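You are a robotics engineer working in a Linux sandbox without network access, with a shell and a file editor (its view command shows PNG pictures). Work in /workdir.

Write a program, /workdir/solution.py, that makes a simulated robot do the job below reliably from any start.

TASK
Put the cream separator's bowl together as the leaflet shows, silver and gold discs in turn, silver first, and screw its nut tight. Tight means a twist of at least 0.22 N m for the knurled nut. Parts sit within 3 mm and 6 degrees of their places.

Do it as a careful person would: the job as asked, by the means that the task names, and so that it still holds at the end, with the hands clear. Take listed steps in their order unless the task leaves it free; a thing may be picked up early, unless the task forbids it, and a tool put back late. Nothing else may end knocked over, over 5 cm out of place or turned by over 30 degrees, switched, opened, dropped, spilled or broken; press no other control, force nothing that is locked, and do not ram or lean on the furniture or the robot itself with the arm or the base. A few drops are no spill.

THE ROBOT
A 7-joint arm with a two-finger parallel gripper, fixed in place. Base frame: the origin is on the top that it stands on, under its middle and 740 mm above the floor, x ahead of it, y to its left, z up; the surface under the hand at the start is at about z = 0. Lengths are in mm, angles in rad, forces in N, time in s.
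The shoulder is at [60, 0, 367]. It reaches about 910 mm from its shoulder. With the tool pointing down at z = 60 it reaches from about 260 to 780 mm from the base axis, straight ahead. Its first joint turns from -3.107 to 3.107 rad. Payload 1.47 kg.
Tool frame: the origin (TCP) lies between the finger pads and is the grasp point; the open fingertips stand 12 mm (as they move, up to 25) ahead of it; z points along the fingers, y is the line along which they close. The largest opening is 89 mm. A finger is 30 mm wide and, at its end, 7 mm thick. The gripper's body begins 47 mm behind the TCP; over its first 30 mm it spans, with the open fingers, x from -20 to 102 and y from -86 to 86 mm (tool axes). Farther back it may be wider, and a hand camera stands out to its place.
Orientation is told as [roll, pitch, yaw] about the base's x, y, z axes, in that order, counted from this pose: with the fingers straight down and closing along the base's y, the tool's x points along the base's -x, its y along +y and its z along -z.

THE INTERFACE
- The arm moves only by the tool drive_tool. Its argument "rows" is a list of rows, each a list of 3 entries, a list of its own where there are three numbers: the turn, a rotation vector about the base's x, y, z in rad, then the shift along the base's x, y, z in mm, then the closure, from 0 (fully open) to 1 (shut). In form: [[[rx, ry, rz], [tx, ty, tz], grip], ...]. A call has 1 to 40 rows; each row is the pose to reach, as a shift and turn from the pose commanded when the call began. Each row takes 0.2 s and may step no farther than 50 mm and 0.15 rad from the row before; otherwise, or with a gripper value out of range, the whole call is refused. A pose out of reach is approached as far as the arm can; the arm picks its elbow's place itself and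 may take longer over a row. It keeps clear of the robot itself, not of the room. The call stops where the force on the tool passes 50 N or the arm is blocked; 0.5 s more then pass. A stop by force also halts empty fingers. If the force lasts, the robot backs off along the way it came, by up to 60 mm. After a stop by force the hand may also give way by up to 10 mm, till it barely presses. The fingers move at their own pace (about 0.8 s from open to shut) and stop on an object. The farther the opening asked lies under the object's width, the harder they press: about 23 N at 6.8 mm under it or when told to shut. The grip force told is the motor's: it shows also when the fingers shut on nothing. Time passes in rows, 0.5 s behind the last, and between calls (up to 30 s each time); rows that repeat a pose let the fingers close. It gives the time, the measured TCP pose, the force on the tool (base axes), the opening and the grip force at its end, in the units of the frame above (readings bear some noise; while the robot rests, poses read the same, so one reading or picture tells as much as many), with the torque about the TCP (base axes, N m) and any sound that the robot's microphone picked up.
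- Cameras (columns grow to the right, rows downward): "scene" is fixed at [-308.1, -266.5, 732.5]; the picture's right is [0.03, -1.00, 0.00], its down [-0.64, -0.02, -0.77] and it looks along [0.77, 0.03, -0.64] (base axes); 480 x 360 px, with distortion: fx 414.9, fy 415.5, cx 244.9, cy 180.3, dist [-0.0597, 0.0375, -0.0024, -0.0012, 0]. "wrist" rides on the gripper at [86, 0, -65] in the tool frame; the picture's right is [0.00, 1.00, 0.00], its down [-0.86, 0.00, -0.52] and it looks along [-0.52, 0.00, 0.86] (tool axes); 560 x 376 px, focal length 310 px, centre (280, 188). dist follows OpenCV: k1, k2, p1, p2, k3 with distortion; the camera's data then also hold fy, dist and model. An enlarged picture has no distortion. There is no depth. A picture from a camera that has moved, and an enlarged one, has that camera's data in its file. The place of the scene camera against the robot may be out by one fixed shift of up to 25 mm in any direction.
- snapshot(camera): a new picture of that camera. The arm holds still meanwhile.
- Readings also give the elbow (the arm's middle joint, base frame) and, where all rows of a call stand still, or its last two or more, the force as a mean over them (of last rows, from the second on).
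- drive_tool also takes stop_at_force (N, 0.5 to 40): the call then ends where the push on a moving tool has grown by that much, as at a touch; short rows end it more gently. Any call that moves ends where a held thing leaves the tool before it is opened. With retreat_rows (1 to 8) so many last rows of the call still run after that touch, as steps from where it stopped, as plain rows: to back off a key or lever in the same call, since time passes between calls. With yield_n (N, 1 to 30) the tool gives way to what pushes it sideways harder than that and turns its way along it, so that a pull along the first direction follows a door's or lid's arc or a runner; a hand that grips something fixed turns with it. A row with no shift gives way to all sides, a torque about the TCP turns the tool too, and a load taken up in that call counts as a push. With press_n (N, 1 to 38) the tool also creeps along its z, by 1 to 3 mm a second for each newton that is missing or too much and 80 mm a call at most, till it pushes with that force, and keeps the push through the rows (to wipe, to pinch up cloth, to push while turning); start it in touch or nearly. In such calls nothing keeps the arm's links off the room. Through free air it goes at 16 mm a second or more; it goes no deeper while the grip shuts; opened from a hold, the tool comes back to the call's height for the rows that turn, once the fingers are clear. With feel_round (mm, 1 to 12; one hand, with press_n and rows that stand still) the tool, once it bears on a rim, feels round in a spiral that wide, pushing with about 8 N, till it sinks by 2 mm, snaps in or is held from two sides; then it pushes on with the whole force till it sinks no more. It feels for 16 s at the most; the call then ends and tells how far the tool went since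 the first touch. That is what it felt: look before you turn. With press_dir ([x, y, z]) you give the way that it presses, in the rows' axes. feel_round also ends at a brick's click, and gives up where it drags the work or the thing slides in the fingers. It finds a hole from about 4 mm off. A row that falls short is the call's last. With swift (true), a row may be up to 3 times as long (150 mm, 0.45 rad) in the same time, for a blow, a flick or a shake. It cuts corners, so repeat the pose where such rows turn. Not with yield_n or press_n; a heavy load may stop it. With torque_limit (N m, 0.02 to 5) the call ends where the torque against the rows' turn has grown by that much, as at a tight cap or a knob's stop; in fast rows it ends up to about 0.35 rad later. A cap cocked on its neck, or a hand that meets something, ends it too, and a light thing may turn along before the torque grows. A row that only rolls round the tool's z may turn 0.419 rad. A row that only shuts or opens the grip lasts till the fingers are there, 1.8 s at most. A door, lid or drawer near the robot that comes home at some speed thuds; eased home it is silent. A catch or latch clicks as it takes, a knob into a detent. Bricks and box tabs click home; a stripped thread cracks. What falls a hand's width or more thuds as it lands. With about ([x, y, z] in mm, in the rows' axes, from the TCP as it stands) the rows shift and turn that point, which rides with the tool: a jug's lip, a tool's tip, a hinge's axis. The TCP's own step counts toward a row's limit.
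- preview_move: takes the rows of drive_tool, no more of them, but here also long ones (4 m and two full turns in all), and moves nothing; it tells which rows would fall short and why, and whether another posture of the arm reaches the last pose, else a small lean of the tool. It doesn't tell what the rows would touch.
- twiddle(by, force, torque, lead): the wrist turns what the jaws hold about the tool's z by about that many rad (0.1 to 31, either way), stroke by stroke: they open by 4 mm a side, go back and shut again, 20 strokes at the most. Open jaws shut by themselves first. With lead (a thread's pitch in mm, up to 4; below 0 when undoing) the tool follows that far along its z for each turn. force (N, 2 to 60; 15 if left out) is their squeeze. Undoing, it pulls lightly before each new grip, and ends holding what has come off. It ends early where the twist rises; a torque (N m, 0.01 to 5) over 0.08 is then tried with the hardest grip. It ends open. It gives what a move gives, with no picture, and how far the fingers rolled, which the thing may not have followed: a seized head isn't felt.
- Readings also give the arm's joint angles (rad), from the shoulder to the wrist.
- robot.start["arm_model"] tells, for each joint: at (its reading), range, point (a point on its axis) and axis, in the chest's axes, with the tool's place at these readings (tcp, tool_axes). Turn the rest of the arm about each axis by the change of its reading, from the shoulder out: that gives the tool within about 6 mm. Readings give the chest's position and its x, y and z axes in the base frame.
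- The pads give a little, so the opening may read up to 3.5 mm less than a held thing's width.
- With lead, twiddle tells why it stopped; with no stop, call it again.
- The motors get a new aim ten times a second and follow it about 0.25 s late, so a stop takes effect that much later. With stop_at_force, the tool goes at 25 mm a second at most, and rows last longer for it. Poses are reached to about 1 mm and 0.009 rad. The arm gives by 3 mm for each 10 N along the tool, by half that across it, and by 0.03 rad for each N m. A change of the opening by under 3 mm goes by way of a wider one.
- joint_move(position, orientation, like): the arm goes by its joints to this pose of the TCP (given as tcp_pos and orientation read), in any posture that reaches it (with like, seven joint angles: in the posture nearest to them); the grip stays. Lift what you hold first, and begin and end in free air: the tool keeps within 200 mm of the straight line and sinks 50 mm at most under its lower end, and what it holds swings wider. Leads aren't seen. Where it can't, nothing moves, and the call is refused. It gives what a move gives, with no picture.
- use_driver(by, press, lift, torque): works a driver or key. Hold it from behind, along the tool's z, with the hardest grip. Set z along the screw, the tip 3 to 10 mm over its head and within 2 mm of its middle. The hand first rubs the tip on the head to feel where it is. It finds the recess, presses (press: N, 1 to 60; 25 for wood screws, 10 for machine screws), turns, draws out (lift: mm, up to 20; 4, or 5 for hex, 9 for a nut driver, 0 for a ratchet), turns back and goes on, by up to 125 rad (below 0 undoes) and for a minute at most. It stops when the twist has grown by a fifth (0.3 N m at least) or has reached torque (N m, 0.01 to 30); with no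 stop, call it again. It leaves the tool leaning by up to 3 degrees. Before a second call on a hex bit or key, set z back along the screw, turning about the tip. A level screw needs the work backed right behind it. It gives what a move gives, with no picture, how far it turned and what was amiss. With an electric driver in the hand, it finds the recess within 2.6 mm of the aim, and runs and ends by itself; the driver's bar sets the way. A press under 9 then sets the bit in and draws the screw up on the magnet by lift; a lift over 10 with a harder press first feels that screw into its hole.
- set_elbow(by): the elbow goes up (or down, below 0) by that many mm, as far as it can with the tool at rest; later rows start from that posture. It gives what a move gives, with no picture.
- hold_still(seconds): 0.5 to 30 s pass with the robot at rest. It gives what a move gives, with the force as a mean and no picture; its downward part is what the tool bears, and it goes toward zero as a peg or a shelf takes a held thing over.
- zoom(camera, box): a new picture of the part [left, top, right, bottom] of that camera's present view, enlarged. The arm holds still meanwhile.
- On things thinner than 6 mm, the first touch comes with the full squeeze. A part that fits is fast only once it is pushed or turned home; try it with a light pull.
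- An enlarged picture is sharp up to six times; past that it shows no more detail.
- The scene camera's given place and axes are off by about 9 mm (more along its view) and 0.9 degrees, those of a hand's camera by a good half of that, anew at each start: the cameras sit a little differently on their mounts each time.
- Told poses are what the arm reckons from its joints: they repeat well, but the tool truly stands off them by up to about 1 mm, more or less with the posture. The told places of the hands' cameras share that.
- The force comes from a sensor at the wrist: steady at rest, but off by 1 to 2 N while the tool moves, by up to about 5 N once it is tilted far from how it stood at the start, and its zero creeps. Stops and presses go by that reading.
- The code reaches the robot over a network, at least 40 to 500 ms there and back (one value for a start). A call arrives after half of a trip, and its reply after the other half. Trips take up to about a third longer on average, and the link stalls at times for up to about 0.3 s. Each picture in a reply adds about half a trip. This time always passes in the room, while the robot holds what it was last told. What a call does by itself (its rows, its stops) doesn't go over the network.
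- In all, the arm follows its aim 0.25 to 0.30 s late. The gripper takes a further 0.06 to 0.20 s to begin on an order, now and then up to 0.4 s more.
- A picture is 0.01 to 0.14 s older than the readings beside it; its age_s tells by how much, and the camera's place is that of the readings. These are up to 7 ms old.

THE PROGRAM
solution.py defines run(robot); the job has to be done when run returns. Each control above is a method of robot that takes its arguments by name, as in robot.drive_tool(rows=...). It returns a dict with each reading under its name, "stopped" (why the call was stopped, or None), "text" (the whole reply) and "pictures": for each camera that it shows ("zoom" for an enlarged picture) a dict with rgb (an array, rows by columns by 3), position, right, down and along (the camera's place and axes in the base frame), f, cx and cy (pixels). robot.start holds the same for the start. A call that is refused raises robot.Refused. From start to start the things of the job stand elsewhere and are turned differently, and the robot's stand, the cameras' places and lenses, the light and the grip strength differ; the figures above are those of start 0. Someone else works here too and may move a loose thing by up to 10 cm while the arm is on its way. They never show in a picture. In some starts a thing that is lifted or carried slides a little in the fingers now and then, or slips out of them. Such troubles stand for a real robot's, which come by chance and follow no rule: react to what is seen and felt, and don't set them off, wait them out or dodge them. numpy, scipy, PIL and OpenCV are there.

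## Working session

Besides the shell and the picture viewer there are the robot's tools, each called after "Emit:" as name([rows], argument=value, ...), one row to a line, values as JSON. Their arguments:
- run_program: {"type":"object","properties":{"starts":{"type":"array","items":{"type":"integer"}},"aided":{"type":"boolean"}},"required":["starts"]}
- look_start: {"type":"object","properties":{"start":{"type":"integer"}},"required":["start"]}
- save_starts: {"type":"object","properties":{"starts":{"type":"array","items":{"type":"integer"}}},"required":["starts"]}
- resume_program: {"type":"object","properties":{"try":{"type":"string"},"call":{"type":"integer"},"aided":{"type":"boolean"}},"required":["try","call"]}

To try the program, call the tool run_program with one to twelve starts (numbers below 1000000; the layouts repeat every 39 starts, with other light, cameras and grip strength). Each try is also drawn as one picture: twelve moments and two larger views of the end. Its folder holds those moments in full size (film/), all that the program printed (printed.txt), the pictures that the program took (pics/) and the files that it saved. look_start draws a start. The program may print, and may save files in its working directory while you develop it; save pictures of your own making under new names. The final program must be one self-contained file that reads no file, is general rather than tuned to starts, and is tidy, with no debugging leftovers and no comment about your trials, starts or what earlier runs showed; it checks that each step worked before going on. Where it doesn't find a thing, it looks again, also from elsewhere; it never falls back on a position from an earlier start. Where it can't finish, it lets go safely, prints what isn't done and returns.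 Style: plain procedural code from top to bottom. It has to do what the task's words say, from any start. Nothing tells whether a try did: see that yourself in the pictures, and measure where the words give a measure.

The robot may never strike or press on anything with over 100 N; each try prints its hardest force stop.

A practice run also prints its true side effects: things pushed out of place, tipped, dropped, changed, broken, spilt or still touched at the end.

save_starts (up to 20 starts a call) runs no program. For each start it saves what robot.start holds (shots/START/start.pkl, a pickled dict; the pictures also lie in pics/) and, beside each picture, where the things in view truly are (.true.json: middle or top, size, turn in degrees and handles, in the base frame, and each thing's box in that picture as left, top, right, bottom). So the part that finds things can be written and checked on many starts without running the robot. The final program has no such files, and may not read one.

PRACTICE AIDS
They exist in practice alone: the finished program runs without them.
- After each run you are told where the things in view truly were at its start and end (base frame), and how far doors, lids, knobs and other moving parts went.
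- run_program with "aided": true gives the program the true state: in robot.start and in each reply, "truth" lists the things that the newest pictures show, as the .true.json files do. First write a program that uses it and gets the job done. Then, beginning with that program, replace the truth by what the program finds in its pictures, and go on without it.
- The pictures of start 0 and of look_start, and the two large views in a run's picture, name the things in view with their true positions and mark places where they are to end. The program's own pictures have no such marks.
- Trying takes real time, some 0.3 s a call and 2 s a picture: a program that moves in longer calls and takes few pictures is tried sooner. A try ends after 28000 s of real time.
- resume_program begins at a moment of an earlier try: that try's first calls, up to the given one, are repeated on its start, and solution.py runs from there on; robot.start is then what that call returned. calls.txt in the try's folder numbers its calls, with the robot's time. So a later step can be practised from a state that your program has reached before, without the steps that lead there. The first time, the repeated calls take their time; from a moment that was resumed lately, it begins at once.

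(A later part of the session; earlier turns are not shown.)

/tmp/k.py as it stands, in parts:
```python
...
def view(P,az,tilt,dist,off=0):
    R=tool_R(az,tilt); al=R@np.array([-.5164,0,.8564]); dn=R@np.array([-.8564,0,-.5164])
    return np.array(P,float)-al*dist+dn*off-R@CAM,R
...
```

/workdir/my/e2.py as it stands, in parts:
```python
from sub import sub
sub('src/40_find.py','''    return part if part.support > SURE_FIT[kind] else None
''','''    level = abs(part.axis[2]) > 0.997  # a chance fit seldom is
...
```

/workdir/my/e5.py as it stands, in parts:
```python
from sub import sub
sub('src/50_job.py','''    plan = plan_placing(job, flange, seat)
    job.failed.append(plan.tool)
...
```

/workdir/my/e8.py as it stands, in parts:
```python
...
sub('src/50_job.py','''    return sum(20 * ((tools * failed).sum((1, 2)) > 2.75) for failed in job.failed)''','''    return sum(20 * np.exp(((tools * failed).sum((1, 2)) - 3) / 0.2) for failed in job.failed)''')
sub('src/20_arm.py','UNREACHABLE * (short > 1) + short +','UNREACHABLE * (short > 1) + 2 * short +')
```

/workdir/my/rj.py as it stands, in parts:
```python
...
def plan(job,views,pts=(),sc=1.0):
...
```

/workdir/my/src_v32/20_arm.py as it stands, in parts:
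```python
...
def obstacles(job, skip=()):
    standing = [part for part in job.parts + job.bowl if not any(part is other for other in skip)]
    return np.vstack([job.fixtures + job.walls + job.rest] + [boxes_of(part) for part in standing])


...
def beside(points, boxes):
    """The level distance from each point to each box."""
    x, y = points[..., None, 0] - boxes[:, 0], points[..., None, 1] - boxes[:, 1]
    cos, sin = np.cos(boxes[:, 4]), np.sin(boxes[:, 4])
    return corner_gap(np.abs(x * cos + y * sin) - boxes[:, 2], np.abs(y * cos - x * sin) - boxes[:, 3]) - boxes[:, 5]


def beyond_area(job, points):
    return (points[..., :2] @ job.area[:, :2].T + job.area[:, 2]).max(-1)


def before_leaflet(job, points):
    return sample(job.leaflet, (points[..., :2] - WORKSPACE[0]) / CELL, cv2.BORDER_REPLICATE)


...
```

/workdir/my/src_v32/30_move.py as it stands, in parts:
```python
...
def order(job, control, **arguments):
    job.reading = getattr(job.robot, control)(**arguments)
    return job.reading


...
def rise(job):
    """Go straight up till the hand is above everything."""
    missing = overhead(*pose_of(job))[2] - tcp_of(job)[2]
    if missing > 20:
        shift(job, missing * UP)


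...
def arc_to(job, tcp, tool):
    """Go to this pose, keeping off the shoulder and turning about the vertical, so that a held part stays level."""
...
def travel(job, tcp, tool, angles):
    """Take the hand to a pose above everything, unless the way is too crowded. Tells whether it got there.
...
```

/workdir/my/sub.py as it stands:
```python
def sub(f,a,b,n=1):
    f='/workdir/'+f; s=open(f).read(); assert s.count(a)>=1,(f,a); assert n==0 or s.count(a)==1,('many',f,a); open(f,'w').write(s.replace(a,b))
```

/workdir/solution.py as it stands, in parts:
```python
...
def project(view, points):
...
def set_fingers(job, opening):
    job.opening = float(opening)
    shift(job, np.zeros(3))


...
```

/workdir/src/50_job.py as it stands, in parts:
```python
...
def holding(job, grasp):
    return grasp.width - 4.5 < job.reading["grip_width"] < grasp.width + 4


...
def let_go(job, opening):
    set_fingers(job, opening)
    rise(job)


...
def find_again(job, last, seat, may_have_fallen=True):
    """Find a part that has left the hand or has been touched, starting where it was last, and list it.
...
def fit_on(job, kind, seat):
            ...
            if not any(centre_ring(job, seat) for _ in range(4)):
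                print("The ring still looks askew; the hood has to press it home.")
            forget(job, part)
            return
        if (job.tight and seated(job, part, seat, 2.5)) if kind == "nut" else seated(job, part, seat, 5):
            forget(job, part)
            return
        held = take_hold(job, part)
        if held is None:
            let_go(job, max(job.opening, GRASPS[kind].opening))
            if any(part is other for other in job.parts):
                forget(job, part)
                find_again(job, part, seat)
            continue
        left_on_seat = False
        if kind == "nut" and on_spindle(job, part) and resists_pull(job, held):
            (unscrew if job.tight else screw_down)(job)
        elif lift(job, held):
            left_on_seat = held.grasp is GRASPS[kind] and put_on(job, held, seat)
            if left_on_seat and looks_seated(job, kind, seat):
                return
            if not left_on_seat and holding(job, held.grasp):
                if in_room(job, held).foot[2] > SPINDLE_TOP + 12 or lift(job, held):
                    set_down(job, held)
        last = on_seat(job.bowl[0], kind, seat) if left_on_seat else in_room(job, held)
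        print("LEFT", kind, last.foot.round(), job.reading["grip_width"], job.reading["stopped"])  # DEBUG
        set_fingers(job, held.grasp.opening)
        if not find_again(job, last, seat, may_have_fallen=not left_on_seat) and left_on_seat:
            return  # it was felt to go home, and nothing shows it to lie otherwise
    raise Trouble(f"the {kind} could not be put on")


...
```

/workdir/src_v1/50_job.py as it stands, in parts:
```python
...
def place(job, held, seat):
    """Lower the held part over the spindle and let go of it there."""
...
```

Emit:
run_program(starts=[1000,1001,1002,1003,1004,1005,1006,1007,1008,1009,1010,1011])

```text
start 1000: the program ran to its end; ended at 586 s after 301 calls; force stops 0; side effects: none; picture: runs/033_start1000/film.png
truly, at the start (base frame, mm): silver disc middle [323.0, -61.0, 32.0], turned -31.0 degrees; gold disc middle [241.0, -110.0, 32.0], turned -31.0 degrees; silver disc middle [317.0, -157.0, 32.0], turned -31.0 degrees; gold disc middle [329.0, 35.0, 32.0], turned -31.0 degrees; silver disc middle [483.0, -59.0, 32.0], turned -31.0 degrees; gold disc middle [246.0, -14.0, 32.0], turned -31.0 degrees; silver disc middle [394.0, -204.0, 32.0], turned -31.0 degrees; gold disc middle [400.0, -108.0, 32.0], turned -31.0 degrees; silver disc middle [477.0, -155.0, 32.0], turned -31.0 degrees; gold disc middle [406.0, -12.0, 32.0], turned -31.0 degrees; sealing ring middle [664.0, -159.0, 14.0], turned -48.0 degrees; distributor middle [684.0, -313.0, 31.0], turned -149.0 degrees; necked disc middle [832.0, -243.0, 17.0], turned -108.0 degrees; bowl hood middle [743.0, -394.0, 41.0], turned -87.0 degrees; knurled nut middle [575.0, -2.0, 7.0], turned 133.0 degrees; drying board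 middle [362.0, -85.0, 22.0], turned -31.0 degrees
truly, at the end (base frame, mm): sealing ring middle [551.0, -311.0, 35.0], turned -77.0 degrees; bowl hood middle [551.0, -312.0, 77.0], turned -40.0 degrees; knurled nut middle [552.0, -311.0, 125.0], turned 116.0 degrees; ring rest middle [664.0, -159.0, 6.0], turned -49.0 degrees; drying board middle [362.0, -85.0, 22.0], turned -31.0 degrees; separator leaflet middle [721.0, 62.0, 133.0], turned -46.0 degrees
[299] The bowl is together and its nut is tight.

start 1001: the program ran to its end; ended at 672 s after 306 calls; force stops 0; side effects: none; picture: runs/033_start1001/film.png
truly, at the start (base frame, mm): silver disc middle [390.0, -47.0, 32.0], turned -53.0 degrees; gold disc middle [295.0, -63.0, 32.0], turned -53.0 degrees; silver disc middle [350.0, -134.0, 32.0], turned -53.0 degrees; gold disc middle [430.0, 40.0, 32.0], turned -53.0 degrees; silver disc middle [539.0, -103.0, 32.0], turned -53.0 degrees; gold disc middle [335.0, 25.0, 32.0], turned -53.0 degrees; silver disc middle [404.0, -206.0, 32.0], turned -53.0 degrees; gold disc middle [444.0, -118.0, 32.0], turned -53.0 degrees; silver disc middle [499.0, -190.0, 32.0], turned -53.0 degrees; gold disc middle [485.0, -31.0, 32.0], turned -53.0 degrees; sealing ring middle [718.0, -88.0, 14.0], turned -45.0 degrees; distributor middle [848.0, -222.0, 31.0], turned 120.0 degrees; necked disc middle [730.0, -398.0, 17.0], turned 54.0 degrees; bowl hood middle [657.0, -208.0, 41.0], turned -133.0 degrees; knurled nut middle [548.0, 77.0, 7.0], turned 46.0 degrees
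truly, at the end (base frame, mm): sealing ring middle [587.0, -276.0, 35.0], turned -73.0 degrees; bowl hood middle [587.0, -275.0, 77.0], turned -139.0 degrees; knurled nut middle [587.0, -276.0, 125.0], turned 28.0 degrees; drying board middle [417.0, -83.0, 22.0], turned -53.0 degrees; ring rest middle [718.0, -88.0, 6.0], turned -45.0 degrees; separator leaflet middle [756.0, 91.0, 133.0], turned -45.0 degrees
[304] The bowl is together and its nut is tight.

start 1002: the program ran to its end; ended at 719 s after 322 calls; force stops 0; side effects: none; picture: runs/033_start1002/film.png
truly, at the start (base frame, mm): silver disc middle [694.0, 276.0, 32.0], turned -130.0 degrees; gold disc middle [658.0, 365.0, 32.0], turned -130.0 degrees; silver disc middle [600.0, 296.0, 32.0], turned -130.0 degrees; gold disc middle [788.0, 255.0, 32.0], turned -130.0 degrees; silver disc middle [672.0, 118.0, 32.0], turned -130.0 degrees; gold disc middle [752.0, 344.0, 32.0], turned -130.0 degrees; silver disc middle [542.0, 227.0, 32.0], turned -130.0 degrees; gold disc middle [636.0, 207.0, 32.0], turned -130.0 degrees; silver disc middle [578.0, 138.0, 32.0], turned -130.0 degrees; gold disc middle [730.0, 186.0, 32.0], turned -130.0 degrees; sealing ring middle [583.0, -46.0, 14.0], turned -135.0 degrees; distributor middle [429.0, -197.0, 31.0], turned -60.0 degrees; necked disc middle [356.0, -93.0, 17.0], turned 49.0 degrees; bowl hood middle [509.0, 45.0, 41.0], turned -19.0 degrees; knurled nut middle [433.0, 359.0, 7.0], turned 176.0 degrees; ring rest middle [583.0, -46.0, 6.0], turned -135.0 degrees
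truly, at the end (base frame, mm): sealing ring middle [397.0, 85.0, 35.0], turned -96.0 degrees; bowl hood middle [397.0, 84.0, 77.0], turned -19.0 degrees; knurled nut middle [396.0, 85.0, 125.0], turned 158.0 degrees; ring rest middle [583.0, -45.0, 6.0], turned -135.0 degrees; drying board middle [665.0, 241.0, 22.0], turned -130.0 degrees
[320] The bowl is together and its nut is tight.

start 1003: the program ran to its end; ended at 733 s after 303 calls; force stops 0; side effects: none; picture: runs/033_start1003/film.png
truly, at the start (base frame, mm): silver disc middle [314.0, -6.0, 32.0], turned -47.0 degrees; gold disc middle [221.0, -31.0, 32.0], turned -47.0 degrees; silver disc middle [282.0, -97.0, 32.0], turned -47.0 degrees; gold disc middle [346.0, 85.0, 32.0], turned -47.0 degrees; silver disc middle [468.0, -47.0, 32.0], turned -47.0 degrees; gold disc middle [253.0, 60.0, 32.0], turned -47.0 degrees; silver disc middle [344.0, -163.0, 32.0], turned -47.0 degrees; gold disc middle [375.0, -72.0, 32.0], turned -47.0 degrees; silver disc middle [437.0, -138.0, 32.0], turned -47.0 degrees; gold disc middle [407.0, 19.0, 32.0], turned -47.0 degrees; sealing ring middle [634.0, -104.0, 14.0], turned -43.0 degrees; distributor middle [811.0, -244.0, 31.0], turned -23.0 degrees; necked disc middle [650.0, -253.0, 17.0], turned -44.0 degrees; bowl hood middle [547.0, -176.0, 41.0], turned -61.0 degrees; knurled nut middle [468.0, 95.0, 7.0], turned -127.0 degrees; drying board middle [345.0, -39.0, 22.0], turned -47.0 degrees
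truly, at the end (base frame, mm): sealing ring middle [516.0, -275.0, 35.0], turned -86.0 degrees; bowl hood middle [516.0, -276.0, 77.0], turned -84.0 degrees; knurled nut middle [516.0, -276.0, 125.0], turned -141.0 degrees; ring rest middle [634.0, -105.0, 6.0], turned -43.0 degrees; drying board middle [345.0, -39.0, 22.0], turned -47.0 degrees; separator leaflet middle [669.0, 108.0, 133.0], turned -45.0 degrees
[301] The bowl is together and its nut is tight.

start 1004: the program ran to its end; ended at 734 s after 300 calls; force stops 0; side effects: none; picture: runs/033_start1004/film.png
truly, at the start (base frame, mm): silver disc middle [601.0, 369.0, 32.0], turned -150.0 degrees; gold disc middle [597.0, 465.0, 32.0], turned -150.0 degrees; silver disc middle [519.0, 419.0, 32.0], turned -150.0 degrees; gold disc middle [683.0, 318.0, 32.0], turned -150.0 degrees; silver disc middle [528.0, 227.0, 32.0], turned -150.0 degrees; gold disc middle [679.0, 414.0, 32.0], turned -150.0 degrees; silver disc middle [442.0, 374.0, 32.0], turned -150.0 degrees; gold disc middle [523.0, 323.0, 32.0], turned -150.0 degrees; silver disc middle [446.0, 278.0, 32.0], turned -150.0 degrees; gold disc middle [605.0, 273.0, 32.0], turned -150.0 degrees; sealing ring middle [513.0, 25.0, 14.0], turned -135.0 degrees; distributor middle [315.0, -110.0, 31.0], turned 176.0 degrees; necked disc middle [409.0, -29.0, 17.0], turned 12.0 degrees; bowl hood middle [257.0, 79.0, 41.0], turned -116.0 degrees; knurled nut middle [628.0, 121.0, 7.0], turned 172.0 degrees; ring rest middle [513.0, 25.0, 6.0], turned -135.0 degrees
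truly, at the end (base frame, mm): sealing ring middle [325.0, 156.0, 35.0], turned -76.0 degrees; bowl hood middle [325.0, 156.0, 77.0], turned -58.0 degrees; knurled nut middle [325.0, 156.0, 125.0], turned -168.0 degrees; ring rest middle [513.0, 25.0, 6.0], turned -135.0 degrees; drying board middle [562.0, 346.0, 22.0], turned -150.0 degrees; separator leaflet middle [692.0, -13.0, 133.0], turned -135.0 degrees
[298] The bowl is together and its nut is tight.

start 1005: the program ran to its end; ended at 611 s after 304 calls; force stops 0; side effects: none; picture: runs/033_start1005/film.png
truly, at the start (base frame, mm): silver disc middle [253.0, 697.0, 32.0], turned -100.0 degrees; gold disc middle [177.0, 755.0, 32.0], turned -100.0 degrees; silver disc middle [161.0, 667.0, 32.0], turned -100.0 degrees; gold disc middle [344.0, 726.0, 32.0], turned -100.0 degrees; silver disc middle [313.0, 549.0, 32.0], turned -100.0 degrees; gold disc middle [268.0, 785.0, 32.0], turned -100.0 degrees; silver disc middle [146.0, 578.0, 32.0], turned -100.0 degrees; gold disc middle [237.0, 608.0, 32.0], turned -100.0 degrees; silver disc middle [222.0, 519.0, 32.0], turned -100.0 degrees; gold disc middle [329.0, 638.0, 32.0], turned -100.0 degrees; sealing ring middle [428.0, 354.0, 14.0], turned -82.0 degrees; distributor middle [476.0, 150.0, 31.0], turned -180.0 degrees; necked disc middle [260.0, 185.0, 17.0], turned 46.0 degrees; bowl hood middle [315.0, 361.0, 41.0], turned -77.0 degrees; knurled nut middle [440.0, 592.0, 7.0], turned -128.0 degrees; drying board middle [245.0, 652.0, 22.0], turned -100.0 degrees
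truly, at the end (base frame, mm): sealing ring middle [220.0, 340.0, 35.0], turned -38.0 degrees; bowl hood middle [219.0, 340.0, 77.0], turned -57.0 degrees; knurled nut middle [220.0, 340.0, 125.0], turned -162.0 degrees; ring rest middle [428.0, 354.0, 6.0], turned -81.0 degrees; drying board middle [245.0, 652.0, 22.0], turned -100.0 degrees; separator leaflet middle [599.0, 480.0, 133.0], turned -90.0 degrees
[302] The bowl is together and its nut is tight.

start 1006: the program ran to its end; ended at 591 s after 300 calls; force stops 0; side effects: none; picture: runs/033_start1006/film.png
truly, at the start (base frame, mm): silver disc middle [652.0, 306.0, 32.0], turned -130.0 degrees; gold disc middle [615.0, 395.0, 32.0], turned -130.0 degrees; silver disc middle [558.0, 325.0, 32.0], turned -130.0 degrees; gold disc middle [746.0, 286.0, 32.0], turned -130.0 degrees; silver disc middle [632.0, 147.0, 32.0], turned -130.0 degrees; gold disc middle [709.0, 375.0, 32.0], turned -130.0 degrees; silver disc middle [500.0, 256.0, 32.0], turned -130.0 degrees; gold disc middle [595.0, 236.0, 32.0], turned -130.0 degrees; silver disc middle [537.0, 167.0, 32.0], turned -130.0 degrees; gold disc middle [689.0, 217.0, 32.0], turned -130.0 degrees; sealing ring middle [568.0, -58.0, 14.0], turned -133.0 degrees; distributor middle [340.0, -192.0, 31.0], turned 37.0 degrees; necked disc middle [276.0, -83.0, 17.0], turned -173.0 degrees; bowl hood middle [508.0, 35.0, 41.0], turned -141.0 degrees; knurled nut middle [708.0, 74.0, 7.0], turned 128.0 degrees; drying board middle [623.0, 271.0, 22.0], turned -130.0 degrees
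truly, at the end (base frame, mm): sealing ring middle [397.0, 85.0, 35.0], turned -101.0 degrees; bowl hood middle [396.0, 86.0, 77.0], turned -131.0 degrees; knurled nut middle [396.0, 85.0, 125.0], turned 136.0 degrees; ring rest middle [568.0, -58.0, 6.0], turned -132.0 degrees; drying board middle [623.0, 271.0, 22.0], turned -130.0 degrees
[298] The bowl is together and its nut is tight.

start 1007: the program ran to its end; ended at 629 s after 302 calls; force stops 0; side effects: none; picture: runs/033_start1007/film.png
truly, at the start (base frame, mm): silver disc middle [341.0, -11.0, 32.0], turned -41.0 degrees; gold disc middle [252.0, -46.0, 32.0], turned -41.0 degrees; silver disc middle [319.0, -105.0, 32.0], turned -41.0 degrees; gold disc middle [363.0, 82.0, 32.0], turned -41.0 degrees; silver disc middle [499.0, -36.0, 32.0], turned -41.0 degrees; gold disc middle [273.0, 48.0, 32.0], turned -41.0 degrees; silver disc middle [387.0, -164.0, 32.0], turned -41.0 degrees; gold disc middle [409.0, -70.0, 32.0], turned -41.0 degrees; silver disc middle [477.0, -129.0, 32.0], turned -41.0 degrees; gold disc middle [431.0, 23.0, 32.0], turned -41.0 degrees; sealing ring middle [698.0, -78.0, 14.0], turned -47.0 degrees; distributor middle [856.0, -202.0, 31.0], turned -66.0 degrees; necked disc middle [683.0, -355.0, 17.0], turned 19.0 degrees; bowl hood middle [606.0, -145.0, 41.0], turned -35.0 degrees; knurled nut middle [535.0, 90.0, 7.0], turned 111.0 degrees; drying board middle [375.0, -41.0, 22.0], turned -41.0 degrees
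truly, at the end (base frame, mm): sealing ring middle [552.0, -240.0, 35.0], turned -80.0 degrees; bowl hood middle [551.0, -240.0, 77.0], turned -46.0 degrees; knurled nut middle [552.0, -240.0, 125.0], turned 89.0 degrees; drying board middle [375.0, -41.0, 22.0], turned -41.0 degrees; ring rest middle [698.0, -79.0, 6.0], turned -48.0 degrees; separator leaflet middle [720.0, 127.0, 133.0], turned -45.0 degrees
[300] The bowl is together and its nut is tight.

start 1008: the program ran to its end; ended at 626 s after 320 calls; force stops 0; side effects: none; picture: runs/033_start1008/film.png
truly, at the start (base frame, mm): silver disc middle [272.0, 678.0, 32.0], turned -93.0 degrees; gold disc middle [189.0, 727.0, 32.0], turned -93.0 degrees; silver disc middle [185.0, 637.0, 32.0], turned -93.0 degrees; gold disc middle [359.0, 719.0, 32.0], turned -93.0 degrees; silver disc middle [351.0, 539.0, 32.0], turned -93.0 degrees; gold disc middle [276.0, 768.0, 32.0], turned -93.0 degrees; silver disc middle [181.0, 547.0, 32.0], turned -93.0 degrees; gold disc middle [268.0, 588.0, 32.0], turned -93.0 degrees; silver disc middle [264.0, 498.0, 32.0], turned -93.0 degrees; gold disc middle [355.0, 629.0, 32.0], turned -93.0 degrees; sealing ring middle [430.0, 332.0, 14.0], turned -80.0 degrees; distributor middle [389.0, 151.0, 31.0], turned 39.0 degrees; necked disc middle [221.0, 236.0, 17.0], turned 86.0 degrees; bowl hood middle [309.0, 380.0, 41.0], turned -67.0 degrees; knurled nut middle [445.0, 534.0, 7.0], turned -157.0 degrees
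truly, at the end (base frame, mm): sealing ring middle [220.0, 340.0, 35.0], turned -15.0 degrees; bowl hood middle [221.0, 339.0, 77.0], turned -68.0 degrees; knurled nut middle [220.0, 340.0, 125.0], turned -126.0 degrees; ring rest middle [431.0, 332.0, 6.0], turned -80.0 degrees; drying board middle [270.0, 633.0, 22.0], turned -93.0 degrees
[318] The bowl is together and its nut is tight.

start 1009: the program ran to its end; ended at 655 s after 325 calls; force stops 0; side effects: none; picture: runs/033_start1009/film.png
truly, at the start (base frame, mm): silver disc middle [518.0, 440.0, 32.0], turned -113.0 degrees; gold disc middle [457.0, 515.0, 32.0], turned -113.0 degrees; silver disc middle [422.0, 432.0, 32.0], turned -113.0 degrees; gold disc middle [614.0, 449.0, 32.0], turned -113.0 degrees; silver disc middle [544.0, 283.0, 32.0], turned -113.0 degrees; gold disc middle [553.0, 523.0, 32.0], turned -113.0 degrees; silver disc middle [387.0, 349.0, 32.0], turned -113.0 degrees; gold disc middle [483.0, 357.0, 32.0], turned -113.0 degrees; silver disc middle [448.0, 275.0, 32.0], turned -113.0 degrees; gold disc middle [579.0, 366.0, 32.0], turned -113.0 degrees; sealing ring middle [525.0, 47.0, 14.0], turned -131.0 degrees; distributor middle [196.0, 154.0, 31.0], turned -126.0 degrees; necked disc middle [284.0, -28.0, 17.0], turned -133.0 degrees; bowl hood middle [396.0, 81.0, 41.0], turned -30.0 degrees; knurled nut middle [743.0, 265.0, 7.0], turned 130.0 degrees
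truly, at the end (base frame, mm): sealing ring middle [325.0, 156.0, 35.0], turned -76.0 degrees; bowl hood middle [325.0, 156.0, 77.0], turned -3.0 degrees; knurled nut middle [325.0, 156.0, 125.0], turned 95.0 degrees; ring rest middle [525.0, 47.0, 6.0], turned -131.0 degrees; drying board middle [501.0, 399.0, 22.0], turned -113.0 degrees
[323] The bowl is together and its nut is tight.

start 1010: the program ran to its end; ended at 761 s after 308 calls; force stops 0; side effects: none; picture: runs/033_start1010/film.png
truly, at the start (base frame, mm): silver disc middle [646.0, 344.0, 32.0], turned -129.0 degrees; gold disc middle [608.0, 432.0, 32.0], turned -129.0 degrees; silver disc middle [552.0, 363.0, 32.0], turned -129.0 degrees; gold disc middle [740.0, 326.0, 32.0], turned -129.0 degrees; silver disc middle [627.0, 186.0, 32.0], turned -129.0 degrees; gold disc middle [703.0, 414.0, 32.0], turned -129.0 degrees; silver disc middle [495.0, 293.0, 32.0], turned -129.0 degrees; gold disc middle [589.0, 274.0, 32.0], turned -129.0 degrees; silver disc middle [533.0, 204.0, 32.0], turned -129.0 degrees; gold disc middle [684.0, 256.0, 32.0], turned -129.0 degrees; sealing ring middle [656.0, 32.0, 14.0], turned -135.0 degrees; distributor middle [258.0, -154.0, 31.0], turned -97.0 degrees; necked disc middle [331.0, -20.0, 17.0], turned 32.0 degrees; bowl hood middle [470.0, -6.0, 41.0], turned 123.0 degrees; knurled nut middle [526.0, -132.0, 7.0], turned -51.0 degrees; ring rest middle [656.0, 32.0, 6.0], turned -135.0 degrees
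truly, at the end (base frame, mm): sealing ring middle [396.0, 85.0, 35.0], turned -104.0 degrees; bowl hood middle [396.0, 84.0, 77.0], turned 128.0 degrees; knurled nut middle [396.0, 85.0, 125.0], turned -24.0 degrees; ring rest middle [655.0, 32.0, 6.0], turned -136.0 degrees; drying board middle [618.0, 309.0, 22.0], turned -129.0 degrees
[306] The bowl is together and its nut is tight.

start 1011: the program ran to its end; ended at 729 s after 334 calls; force stops 0; side effects: none; picture: runs/033_start1011/film.png
truly, at the start (base frame, mm): silver disc middle [603.0, 382.0, 32.0], turned -128.0 degrees; gold disc middle [564.0, 470.0, 32.0], turned -128.0 degrees; silver disc middle [508.0, 400.0, 32.0], turned -128.0 degrees; gold disc middle [697.0, 365.0, 32.0], turned -128.0 degrees; silver disc middle [586.0, 224.0, 32.0], turned -128.0 degrees; gold disc middle [658.0, 453.0, 32.0], turned -128.0 degrees; silver disc middle [452.0, 329.0, 32.0], turned -128.0 degrees; gold disc middle [547.0, 312.0, 32.0], turned -128.0 degrees; silver disc middle [491.0, 241.0, 32.0], turned -128.0 degrees; gold disc middle [642.0, 294.0, 32.0], turned -128.0 degrees; sealing ring middle [584.0, -38.0, 14.0], turned -131.0 degrees; distributor middle [485.0, -192.0, 31.0], turned 81.0 degrees; necked disc middle [283.0, 15.0, 17.0], turned -163.0 degrees; bowl hood middle [487.0, 23.0, 41.0], turned -31.0 degrees; knurled nut middle [764.0, 200.0, 7.0], turned 164.0 degrees; ring rest middle [584.0, -38.0, 6.0], turned -131.0 degrees
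truly, at the end (base frame, mm): sealing ring middle [396.0, 85.0, 35.0], turned -102.0 degrees; bowl hood middle [396.0, 85.0, 77.0], turned -14.0 degrees; knurled nut middle [396.0, 85.0, 125.0], turned -171.0 degrees; ring rest middle [584.0, -38.0, 6.0], turned -131.0 degrees; drying board middle [575.0, 347.0, 22.0], turned -128.0 degrees
[332] The bowl is together and its nut is tight.
```

```bash
cd /workdir/my; python sumr.py 033 | cut -c1-160
```

```text
== 033_start1000 [12] mount [-6.4  3.5 -2.8  0.   3.6  1.9] base [ 551.  -308.8   -0. ] 15 [-0.  -0.1  1.   0.2  0.2 
   [15] pick ring at [ 662.9 -157.7   12. ] cost 7.0 depth 0.0 gr
   [23]    held moved [-4.3 -1.2  3.1] tilt [-0.01   0.037 -0.007] 0.72
   [261] pick hood at [ 742.3 -391.1    0. ] cost 0.8 depth 0.0 g
   [269]    held moved [ 1.1 -0.9  3.6] tilt [-0.025 -0.004 -0.019] 0.96
   OK
== 033_start1001 [0]    way 9.4 4.8 [0.]
   [12] mount [-3.   2.  -2.7  6.9  5.3 -5.3] base [ 586.8 -273.2   -0. ] 15 [ 0.  -0.3  0.4  1.  -0.6  1.7  0.2]
   [71] pick gold disc at [ 444.7 -117.1   24.2] cost 4.1 depth 0
   [79]    held moved [-5.8 -0.3  7.7] tilt [ 0.032 -0.009  0.026] 0.84
   [83]    reached 70.6 of 54.5 F [-0.2, -0.6, -0.4] w 22.1 stopped in row 20: the held th
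   [83] LEFT gold disc [ 587. -274.   71.] 22.1 stopped in row 20: the held thing left the tool; the commanded pose is now the measured one
   [92]    examine gold disc [ 587. -273.   71.] (array([ 586.9, -273.6,   56.9]), array([ 0., -0.,  1.]), 0.87)
   OK
== 033_start1002 [10] mount [-1.9  0.8 -8.7 -2.3 11.4  4.9] base [395.7  86.7  -0. ] 15 [ 0.  -0.6  1.8 -0.8  0.4 -0.
   [33] pick distributor at [ 430.  -196.2    0. ] cost 1.5 depth
   [41]    held moved [ 0.1  0.5 -0.5] tilt [-0.013 -0.02  -0.01 ] 0.56
   [167] pick silver disc at [598.8 297.2  24.2] cost 3.8 depth 0
   [181]    reached 88.4 of 72.0 F [-0.5, 0.8, -0.6] w 57.5 stopped in row 4: the force on
   [184]    held moved [-2.4 -0.4 -4.9] tilt [-0.01   0.013 -0.007] 0.98
   [273] pick hood at [509.7  45.4   0. ] cost 1.4 depth 0.0 gras
   [289] LEFT hood [396.  87.  37.] 55.2 None
   [297]    examine hood [396.  87.  93.] (array([396. ,  84.5,  79.7]), array([0.02, 0.02, 1.  ]), 0.67)
   OK
== 033_start1003 [2]    way 6.8 3.9 [0.]
   [13] mount [-0.4 -3.3  1.9 -8.1 -7.3  3.9] base [ 516.  -276.6   -0. ] 15 [ 0.   0.8 -0.2  0.9 -0.3 -0.1 -0.4]
   OK
== 033_start1004 [10] mount [-2.7  1.8  7.6  3.2 -3.3 -0.3] base [325.5 157.1  -0. ] 15 [ 0.  -1.5  1.4 -0.3  0.6  0.
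   OK
== 033_start1005 [10] mount [-0.7 -3.1 -2.3 -6.4  9.6  6.6] base [221.4 339.9  -0. ] 15 [ 0.   1.  -0.2 -0.4  0.2  0.
   [278] pick nut at [440.9 591.    0. ] cost 1.0 depth 0.0 grasp
   [291]    nut on [220.2, 339.9, 155.8] [221.4 339.  128.5] [1.3, -1.7, 4.7] 32.7 
   [292]    pull [219.8, 339.1, 162.2] [0.2, -0.2, -1.0] 
   OK
== 033_start1006 [10] mount [-3.1  1.9  5.9  4.1  4.   0.9] base [397.6  85.6  -0. ] 15 [ 0.  -1.   0.2 -0.7  1.5 -0.
   OK
== 033_start1007 [12] mount [-1.4 -0.4 -5.7 -9.3 -3.4 -0.1] base [ 551.5 -240.1   -0. ] 15 [-0.  -0.3  0.2  1.   0.7 
   OK
== 033_start1008 [10] mount [ -4.3   1.6   2.5   2.1  -8.4 -10.7] base [220.3 341.4  -0. ] 15 [ 0.  -1.  -1.6 -2.1  1
   [13] pick ring at [430.6 333.6  12. ] cost 7.4 depth 0.0 grasp
   [22]    held moved [ 0.6 -1.7 -0.7] tilt [-0.054 -0.124 -0.03 ] 0.61
   [278] pick nut at [445.7 534.9   0. ] cost 0.1 depth 0.0 grasp
   [280]    close [-2.6 -3.2 -0. ] 0.19 shown 1.00
   [289]    examine nut [446. 535.  24.] (array([439.3, 488.6,  19.5]), array([0.19, 0.45, 0.87]), 0.54)
   [295]    examine nut [439. 489.  20.] (array([436.4, 481.7,   9. ]), array([-0.02, -0.01, -1.  ]), 0.96)
   OK
== 033_start1009 [12] mount [-2.2 -2.7  6.7 -2.2  5.9 -1.7] base [326. 155.  -0.] 15 [ 0.  -3.4 -0.9 -0.1 -0.6  3.1  
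   [53] pick silver disc at [449.1 274.3  24.2] cost 4.0 depth 0.
   [68]    seat [ 1.1 -0.8  5.3] tilt [0.003 0.005] 0.82
   [280] pick nut at [743.6 264.9   0. ] cost 6.1 depth 0.0 grasp
   [289] set down at [710. 300.   0.] cost 0.0 z [ 0.2  -0.   -0.98] axis [-0.01 -0.02  1.  ]
   [291]    lowest 1.3 w 32.4 stopped in row 14: the force on the tool changed 
   [291] LEFT nut [711. 301.   2.] 32.4 stopped in row 14: the force on the tool changed by as much as was asked; the commanded pose now lies on the row's line,
   [300]    examine nut [711. 301.  24.] (array([711. , 300.6,   9.7]), array([ 0.01,  0.02, -1.  ]), 0.93)
   OK
== 033_start1010 [18] mount [ 3.8  3.   9.9 -2.2  3.5  5.1] base [395.6  85.4  -0. ] 15 [ 0.  -1.   0.1  0.9  0.1 -0.
   OK
== 033_start1011 [18] mount [-4.3  2.5  2.6 -0.1  2.6 -1.3] base [396.4  86.6   0. ] 15 [ 0.  -3.7 -0.4  1.2  0.2 -0.
   [268] pick hood at [487.7  24.2   0. ] cost 1.4 depth 0.0 gras
   [276]    held moved [ 4.8 -1.8  3.9] tilt [-0.061  0.004 -0.043] 0.82
   [286] pick nut at [762.9 202.6   0. ] cost 6.2 depth 0.0 grasp
   [296] set down at [ 486.8 -190.6    0. ] cost 1.3 z [ 0.21 -0.   -0.98] axis [-0.05  0.01  1.  ]
   [298]    lowest 0.5 w 34.0 stopped in row 13: the force on the tool changed 
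   [298] LEFT nut [ 488. -191.    1.] 34.0 stopped in row 13: the force on the tool changed by as much as was asked; the commanded pose now lies on the row's li
   [309]    examine nut [ 487. -191.   24.] (array([ 486.7, -190.3,    9. ]), array([-0.01, -0.02, -1.  ]), 0.93)
   OK
```

View /workdir/runs/033_start1011/film.png

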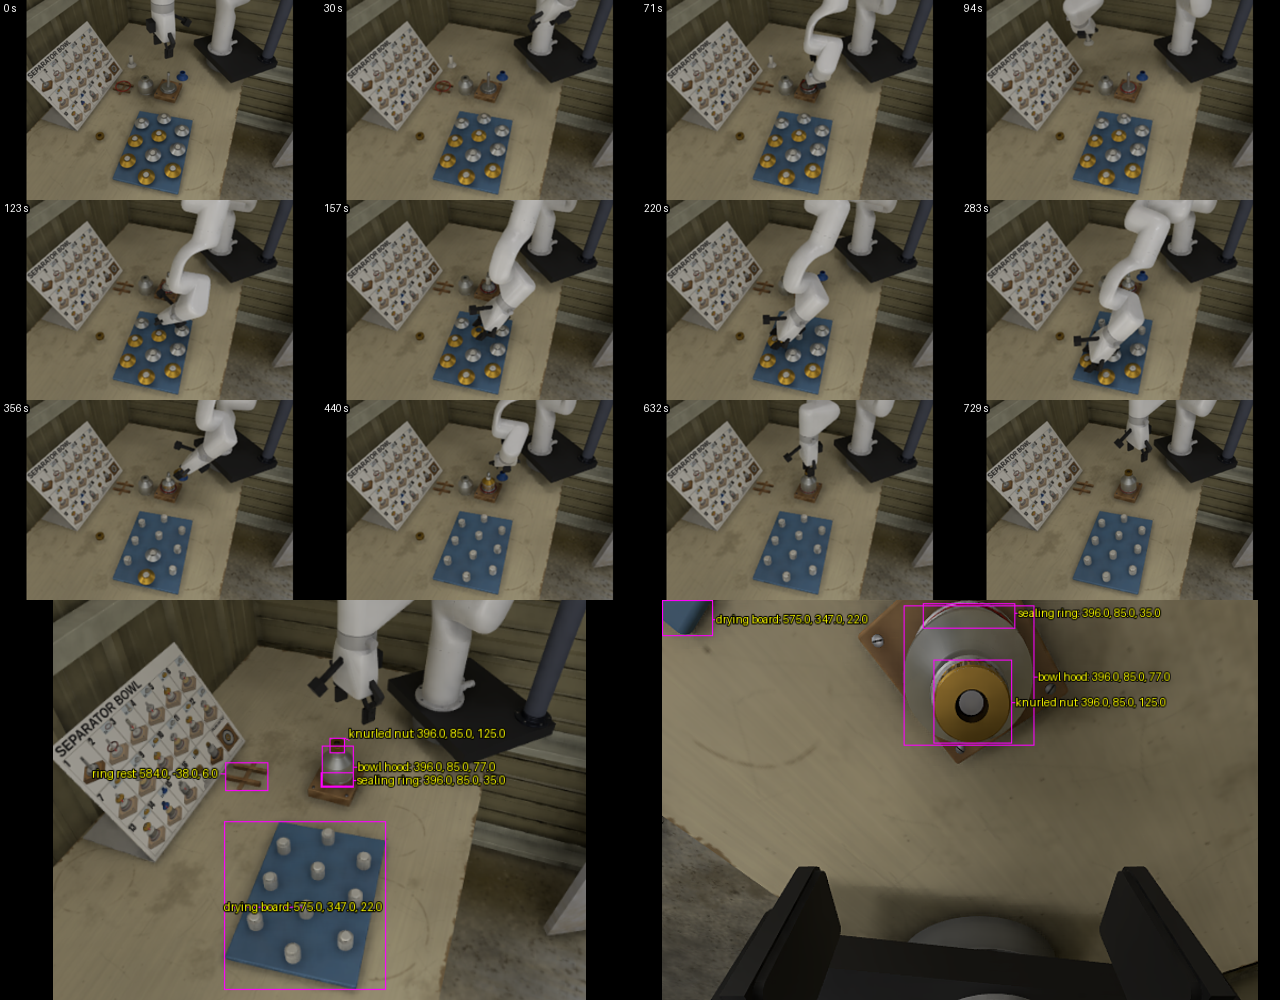

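```bash
cd /workdir; cp -r src my/src_v33; cat src/[0-9]*.py | grep -v '# DEBUG$' > solution.py; python -m py_compile solution.py && wc solution.py
grep -n 'print(\|open(\|DEBUG\|pickle\|truth\|import ' solution.py
python -m pyflakes solution.py 2>&1 | head
python - <<'E'
import ast,re,collections
src=open('/workdir/solution.py').read(); t=ast.parse(src)
names=collections.Counter(n.id for n in ast.walk(t) if isinstance(n,ast.Name) and isinstance(n.ctx,ast.Load))
for n in t.body:
    if isinstance(n,(ast.FunctionDef,ast.ClassDef)) and names[n.name]==0: print('unused def',n.name)
    if isinstance(n,ast.Assign):
        for x in ast.walk(n):
            if isinstance(x,ast.Name) and isinstance(x.ctx,ast.Store) and names[x.id]==0: print('unused const',x.id)
for f in ast.walk(t):
    if isinstance(f,ast.FunctionDef):
        loads={n.id for n in ast.walk(f) if isinstance(n,ast.Name) and isinstance(n.ctx,ast.Load)}
        st={n.id for n in ast.walk(f) if isinstance(n,ast.Name) and isinstance(n.ctx,ast.Store)}|{a.arg for a in f.args.args}
        u=st-loads-{'_'}
        if u: print(f.name,'unused',u)
attrs=collections.Counter(n.attr for n in ast.walk(t) if isinstance(n,ast.Attribute) and isinstance(n.ctx,ast.Load))
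kw={k.arg for c in ast.walk(t) if isinstance(c,ast.Call) and getattr(c.func,'id','') in('Record','dict') for k in c.keywords if k.arg}
print('fields never read:',[k for k in kw if attrs[k]==0 and f'"{k}"' not in src])
print('long lines:',[(i+1,len(l)) for i,l in enumerate(src.splitlines()) if len(l)>124])
E
grep -n '#' solution.py | grep -v '^.*# -----' | cut -c1-170
```

```text
 1708 11260 87061 solution.py
7:from itertools import product
8:from types import SimpleNamespace as Record
10:import cv2
11:import numpy as np
12:from scipy.optimize import least_squares, minimize
13:from scipy.spatial import ConvexHull
14:from scipy.spatial.transform import Rotation
334:def is_print(view, part):
381:        if not shows_colour([view], guess) or is_print(view, guess):
1660:                print("The ring still looks askew; the hood has to press it home.")
1705:        print("The bowl is together and its nut is tight.")
1707:        print(f"Stopped: {trouble}. Not put on: {', '.join(ASSEMBLY[len(job.bowl[1:]):])}.")
python3.13: No module named pyflakes
unused def run
fields never read: []
long lines: [(39, 129), (832, 126), (956, 125), (1219, 127), (1550, 125)]
18:# Shapes, as (radius, height over the foot): "body" is the outer profile, "edges" and "under" are the circles
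19:# that show as edges from above and from below, "creases" show from aside, and on "skin" the colour is read.
45:BLOCK = np.array([58.0, 50.0, 25.0])  # the half length, half width and height of the base's wooden block
47:NUT_TURNS = 24.0  # the least that the nut turns from the thread's start to its seat
48:EDGE_FLOOR = 0.025  # the weakest step in log brightness that counts as an edge
52:# The bench is mapped on a grid of square cells.
57:# The robot. Obstacles are boxes: x, y, two half widths, yaw, a radius that pads them, and their top.
64:CAMERA_DOWN = 0.54  # the hand's tilt at which its camera looks straight down
66:ERROR_SPREAD = np.repeat([10.0, 0.02, 0.003], [3, 3, 7])  # of the camera's shift and turn, and of the joints' readings
68:PAD_EDGES = [((-10, 44.45, 10.7), (8, 44.45, 10.7)), ((-15, 44.45, 6), (-15, 44.45, -8))]  # of an open finger
69:HAND_TILTS = np.array([-0.78, 1.2])  # farther than this the hand meets the bench
71:TRAVEL_HEIGHT = 190.0  # of the hand's lowest point
72:CARRY_HEIGHT = 142.0  # of the held part's lowest point
73:UNREACHABLE = 100.0  # the cost of a pose out of reach
74:TOO_CROWDED = 60.0  # the cost above which the hand does not go
75:WALL_GAP = 95.0  # from the leaflet's lower edge to the beam on the wall
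77:# Grasps for the way onto the spindle. The point of the part's axis at "level" over its foot comes to lie at
78:# x and y in the tool's axes, "depth" behind the fingertips. The hand leans by "tilt", so that the spindle passes
79:# between its body and its camera. The part is let go "falls" above its seat.
91:# A disc that lies flat offers only its thin rim. The pads' corners reach it, and a hard squeeze would shoot it out.
93:GENTLE_SQUEEZE = 6.0  # by how much the opening asked for lies under the rim's width
94:FLANGE_GRASP = Record(x=-12, depth=3, width=79, release=WIDEST, tilt=0.78)  # of the base, just under the ring
96:# Where a part that lies awkwardly can be pinched, as (level, width, the level under which it is wider),
97:# and the most that it may lean when let go if it is to fall on its foot.
1174:    level = abs(part.axis[2]) > 0.997  # a chance fit seldom is
1597:    if kind in PLAIN_DISCS and not seated(job, part, seat, 6.5):  # the fit may have strayed to a wider rim below
1686:            return  # it was felt to go home, and nothing shows it to lie otherwise
```

```bash
cd /workdir; grep -n 'minimize' src/* my/dev.py | cut -c1-120; awk 'length>120 {print FILENAME":"FNR": "length}' solution.py | wc -l; awk 'length>120 {print FNR": "$0}' solution.py
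```

```text
src/00_head.py:12:from scipy.optimize import least_squares, minimize
12
39:                   under=[(16.3, -0.1), (6.8, -0.1), (16.8, 13)], creases=[(16.8, 0.5)], skin=(11.5, 14), rests=0, colour="gold"),
435:     field = np.dstack([xx - yy, 2 * xy]) * (np.clip(0.3 + 4 * near, 0, 1) * view.clear / (xx + yy + 0.05 ** 2))[..., None]
458:             columns, rows = np.clip(((project(view, points) - project(view, place)) / step).round() + size, 0, 2 * size).T
591:     return np.c_[middles[:, :2], np.zeros((len(levels), 3)), radii, middles[:, 2] + 1 + radii * np.hypot(*part.axis[:2])]
832:     plate = [(x, y, z) for x in np.linspace(*PLATE[:, 0], 12) for y in np.linspace(*PLATE[:, 1], 12) for z in (70, PLATE_TOP)]
895:     return [part for part in job.parts + job.bowl if part is not skip and np.linalg.norm(part.foot[:2] - place[:2]) < 150]
956:         marks += [(point, line[rise.argmax()], normal * (rise.max() > 8)) for point, line, rise in zip(points, lines, rises)]
1219:             pad = [level + (side - x) * np.sin(tilt) - (depth - back) * np.cos(tilt) for side in (-15, 15) for back in (0, 35)]
1305:     freedom = (20, 20, 0.01, 1e-4) if not tumbled else (2.5, 2.5, 0.01, 1e-4) if abs(part.axis[2]) == 1 else (2, 2, 2, 0.03)
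1383:     room = np.min([beside(spots, obstacles(job)).min(1), before_leaflet(job, spots), 110 - beyond_area(job, spots)], axis=0)
1515:         order(job, "drive_tool", rows=[[[0, 0, -0.1 * k], [0, 0, 0], 1] for k in range(1, 9)], press_n=6, torque_limit=0.2)
1550:         arrived = arc_to(job, plan.tcp, plan.tool) or (holding(job, grasp) and travel(job, plan.tcp, plan.tool, plan.angles))
```

```bash
cd /workdir/my; python - <<'E'
from sub import sub
sub('src/00_head.py','least_squares, minimize','least_squares')
sub('src/00_head.py','''under=[(16.3, -0.1), (6.8, -0.1), (16.8, 13)], creases=[(16.8, 0.5)], skin=(11.5, 14), rests=0, colour="gold"),''',
'''under=[(16.3, -0.1), (6.8, -0.1), (16.8, 13)], creases=[(16.8, 0.5)], skin=(11.5, 14), rests=0,
                  colour="gold"),''')
sub('src/15_tumbled.py','''    field = np.dstack([xx - yy, 2 * xy]) * (np.clip(0.3 + 4 * near, 0, 1) * view.clear / (xx + yy + 0.05 ** 2))[..., None]
''','''    weight = np.clip(0.3 + 4 * near, 0, 1) * view.clear / (xx + yy + 0.05 ** 2)
    field = np.dstack([xx - yy, 2 * xy]) * weight[..., None]
''')
sub('src/15_tumbled.py','''            columns, rows = np.clip(((project(view, points) - project(view, place)) / step).round() + size, 0, 2 * size).T
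''','''            offsets = (project(view, points) - project(view, place)) / step
            columns, rows = np.clip(offsets.round() + size, 0, 2 * size).T
''')
sub('src/20_arm.py','''    return np.c_[middles[:, :2], np.zeros((len(levels), 3)), radii, middles[:, 2] + 1 + radii * np.hypot(*part.axis[:2])]
''','''    tops = middles[:, 2] + 1 + radii * np.hypot(*part.axis[:2])
    return np.c_[middles[:, :2], np.zeros((len(levels), 3)), radii, tops]
''')
sub('src/30_move.py','''    plate = [(x, y, z) for x in np.linspace(*PLATE[:, 0], 12) for y in np.linspace(*PLATE[:, 1], 12) for z in (70, PLATE_TOP)]
''','''    plate = list(product(*np.linspace(*PLATE, 12).T, (70, PLATE_TOP)))
''')
sub('src/40_find.py','''    return [part for part in job.parts + job.bowl if part is not skip and np.linalg.norm(part.foot[:2] - place[:2]) < 150]
''','''    return [part for part in job.parts + job.bowl
            if part is not skip and np.linalg.norm(part.foot[:2] - place[:2]) < 150]
''')
sub('src/40_find.py','''        marks += [(point, line[rise.argmax()], normal * (rise.max() > 8)) for point, line, rise in zip(points, lines, rises)]
''','''        marks += [(point, line[climb.argmax()], normal * (climb.max() > 8))
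                  for point, line, climb in zip(points, lines, rises)]
''')
sub('src/50_job.py','''            pad = [level + (side - x) * np.sin(tilt) - (depth - back) * np.cos(tilt) for side in (-15, 15) for back in (0, 35)]
''','''            pad = [level + (side - x) * np.sin(tilt) - (depth - back) * np.cos(tilt)
                   for side in (-15, 15) for back in (0, 35)]
''')
sub('src/50_job.py','''    freedom = (20, 20, 0.01, 1e-4) if not tumbled else (2.5, 2.5, 0.01, 1e-4) if abs(part.axis[2]) == 1 else (2, 2, 2, 0.03)
''','''    freedom = (20, 20, 0.01, 1e-4)
    if tumbled:
        freedom = (2.5, 2.5, 0.01, 1e-4) if abs(part.axis[2]) == 1 else (2, 2, 2, 0.03)
''')
sub('src/50_job.py','''    room = np.min([beside(spots, obstacles(job)).min(1), before_leaflet(job, spots), 110 - beyond_area(job, spots)], axis=0)
''','''    room = np.min([beside(spots, obstacles(job)).min(1), before_leaflet(job, spots), 110 - beyond_area(job, spots)], 0)
''')
sub('src/50_job.py','''        order(job, "drive_tool", rows=[[[0, 0, -0.1 * k], [0, 0, 0], 1] for k in range(1, 9)], press_n=6, torque_limit=0.2)
''','''        first_turn = [[[0, 0, -0.1 * k], [0, 0, 0], 1] for k in range(1, 9)]
        order(job, "drive_tool", rows=first_turn, press_n=6, torque_limit=0.2)
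''')
sub('src/50_job.py','''        arrived = arc_to(job, plan.tcp, plan.tool) or (holding(job, grasp) and travel(job, plan.tcp, plan.tool, plan.angles))
''','''        arrived = (arc_to(job, plan.tcp, plan.tool)
                   or holding(job, grasp) and travel(job, plan.tcp, plan.tool, plan.angles))
''')
sub('src/40_find.py','''    level = abs(part.axis[2]) > 0.997  # a chance fit seldom is
''','''    level = abs(part.axis[2]) > 0.997  # a level pose is seldom a chance fit, so it needs less support
''')
E
cd /workdir; python - <<'E'
import numpy as np
from itertools import product
PLATE, PLATE_TOP = np.array([[-140.0, -125.0], [147.0, 215.0]]), 100.0
a=[(x, y, z) for x in np.linspace(*PLATE[:, 0], 12) for y in np.linspace(*PLATE[:, 1], 12) for z in (70, PLATE_TOP)]
b=list(product(*np.linspace(*PLATE, 12).T, (70, PLATE_TOP)))
print(np.allclose(a,b))
E
cat src/[0-9]*.py | grep -v '# DEBUG$' > solution.py; python -m py_compile solution.py && wc solution.py; awk 'length>120' solution.py | wc -l; cp solution.py my/final_v1.py; head -20 runs/033_start1001/calls.txt | cut -c1-200; grep -n 'left the tool' runs/033_start1001/calls.txt | cut -c1-200; ls runs/033_start1001
```

```text
True
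 1719 11263 87226 solution.py
0
1 3.0 s joint_move
2 6.1 s joint_move
3 6.4 s snapshot
4 11.2 s joint_move
5 14.2 s joint_move
6 14.4 s snapshot
7 18.1 s joint_move
8 18.4 s snapshot
9 22.2 s joint_move
10 22.5 s snapshot
11 26.1 s joint_move
12 26.4 s snapshot
13 29.8 s joint_move
14 31.0 s drive_tool
15 31.3 s snapshot
16 33.4 s drive_tool
17 33.7 s snapshot
18 36.8 s drive_tool
19 38.4 s drive_tool
20 40.4 s drive_tool
calls.txt
film
film.png
log.pkl
out.txt
pics
printed.txt
solution.py
```

```bash
cd /workdir/my; python - <<'E'
from sub import sub
sub('src/50_job.py','''        if held is None:
            let_go(''','''        if held is None:
            print(f"The {kind} was not gripped; looking again.")
            let_go(''')
sub('src/50_job.py','''        set_fingers(job, held.grasp.opening)
        if not find_again(''','''        if job.reading["grip_width"] < held.grasp.width - 4.5:
            print(f"The {kind} has slipped out of the fingers; looking for it.")
        set_fingers(job, held.grasp.opening)
        if not find_again(''')
E
cd /workdir; cat src/[0-9]*.py | grep -v '# DEBUG$' > solution.py; python -m py_compile solution.py && cp solution.py my/final_v1.py; tail -72 solution.py
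```

```text
    return part is not None


def next_part(job, kind):
    """The part of this kind to take next: a stray one, else the nearest to the bowl."""
    return min([part for part in job.parts if part.kind == kind], default=None,
               key=lambda part: apart(part, job.bowl[0]) - 1000 * getattr(part, "stray", False))


def fit_on(job, kind, seat):
    """Put a part of this kind on the bowl, and go on till it is seen to sit there."""
    job.failed = []
    for _ in range(16):
        if next_part(job, kind) is None:
            find_again(job, Record(kind=kind, foot=tcp_of(job), axis=UP), seat)
        part = next_part(job, kind)
        if part is None:
            raise Trouble(f"the {kind} was not found")
        if kind == "ring" and apart(part, job.bowl[0]) < 6:
            if not any(centre_ring(job, seat) for _ in range(4)):
                print("The ring still looks askew; the hood has to press it home.")
            forget(job, part)
            return
        if (job.tight and seated(job, part, seat, 2.5)) if kind == "nut" else seated(job, part, seat, 5):
            forget(job, part)
            return
        held = take_hold(job, part)
        if held is None:
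            print(f"The {kind} was not gripped; looking again.")
            let_go(job, max(job.opening, GRASPS[kind].opening))
            if any(part is other for other in job.parts):
                forget(job, part)
                find_again(job, part, seat)
            continue
        left_on_seat = False
        if kind == "nut" and on_spindle(job, part) and resists_pull(job, held):
            (unscrew if job.tight else screw_down)(job)
        elif lift(job, held):
            left_on_seat = held.grasp is GRASPS[kind] and put_on(job, held, seat)
            if left_on_seat and looks_seated(job, kind, seat):
                return
            if not left_on_seat and holding(job, held.grasp):
                if in_room(job, held).foot[2] > SPINDLE_TOP + 12 or lift(job, held):
                    set_down(job, held)
        last = on_seat(job.bowl[0], kind, seat) if left_on_seat else in_room(job, held)
        if job.reading["grip_width"] < held.grasp.width - 4.5:
            print(f"The {kind} has slipped out of the fingers; looking for it.")
        set_fingers(job, held.grasp.opening)
        if not find_again(job, last, seat, may_have_fallen=not left_on_seat) and left_on_seat:
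            return  # it was felt to go home, and nothing shows it to lie otherwise
    raise Trouble(f"the {kind} could not be put on")


def new_job(robot):
    """All that the program knows of the robot and the bench."""
    return Record(robot=robot, reading=robot.start, opening=WIDEST, arm=arm_model(robot.start), eye=eye_of(robot.start),
                  mount=np.zeros(6), joint_errors=np.zeros(7), tint=None, parts=[], bowl=[], perches=[], failed=[],
                  places=[], pegs=[], fixtures=list(ROBOT_BOXES), walls=[], rest=[],
                  leaflet=np.full(GROUND.shape[:2], 400, np.float32), tight=False)


def run(robot):
    job = new_job(robot)
    try:
        survey(job)
        for kind, seat in zip(ASSEMBLY, SEATS):
            fit_on(job, kind, seat)
            job.bowl.append(on_seat(job.bowl[0], kind, seat))
        print("The bowl is together and its nut is tight.")
    except (Trouble, robot.Refused) as trouble:
        print(f"Stopped: {trouble}. Not put on: {', '.join(ASSEMBLY[len(job.bowl[1:]):])}.")
    clear_hand(job)
```

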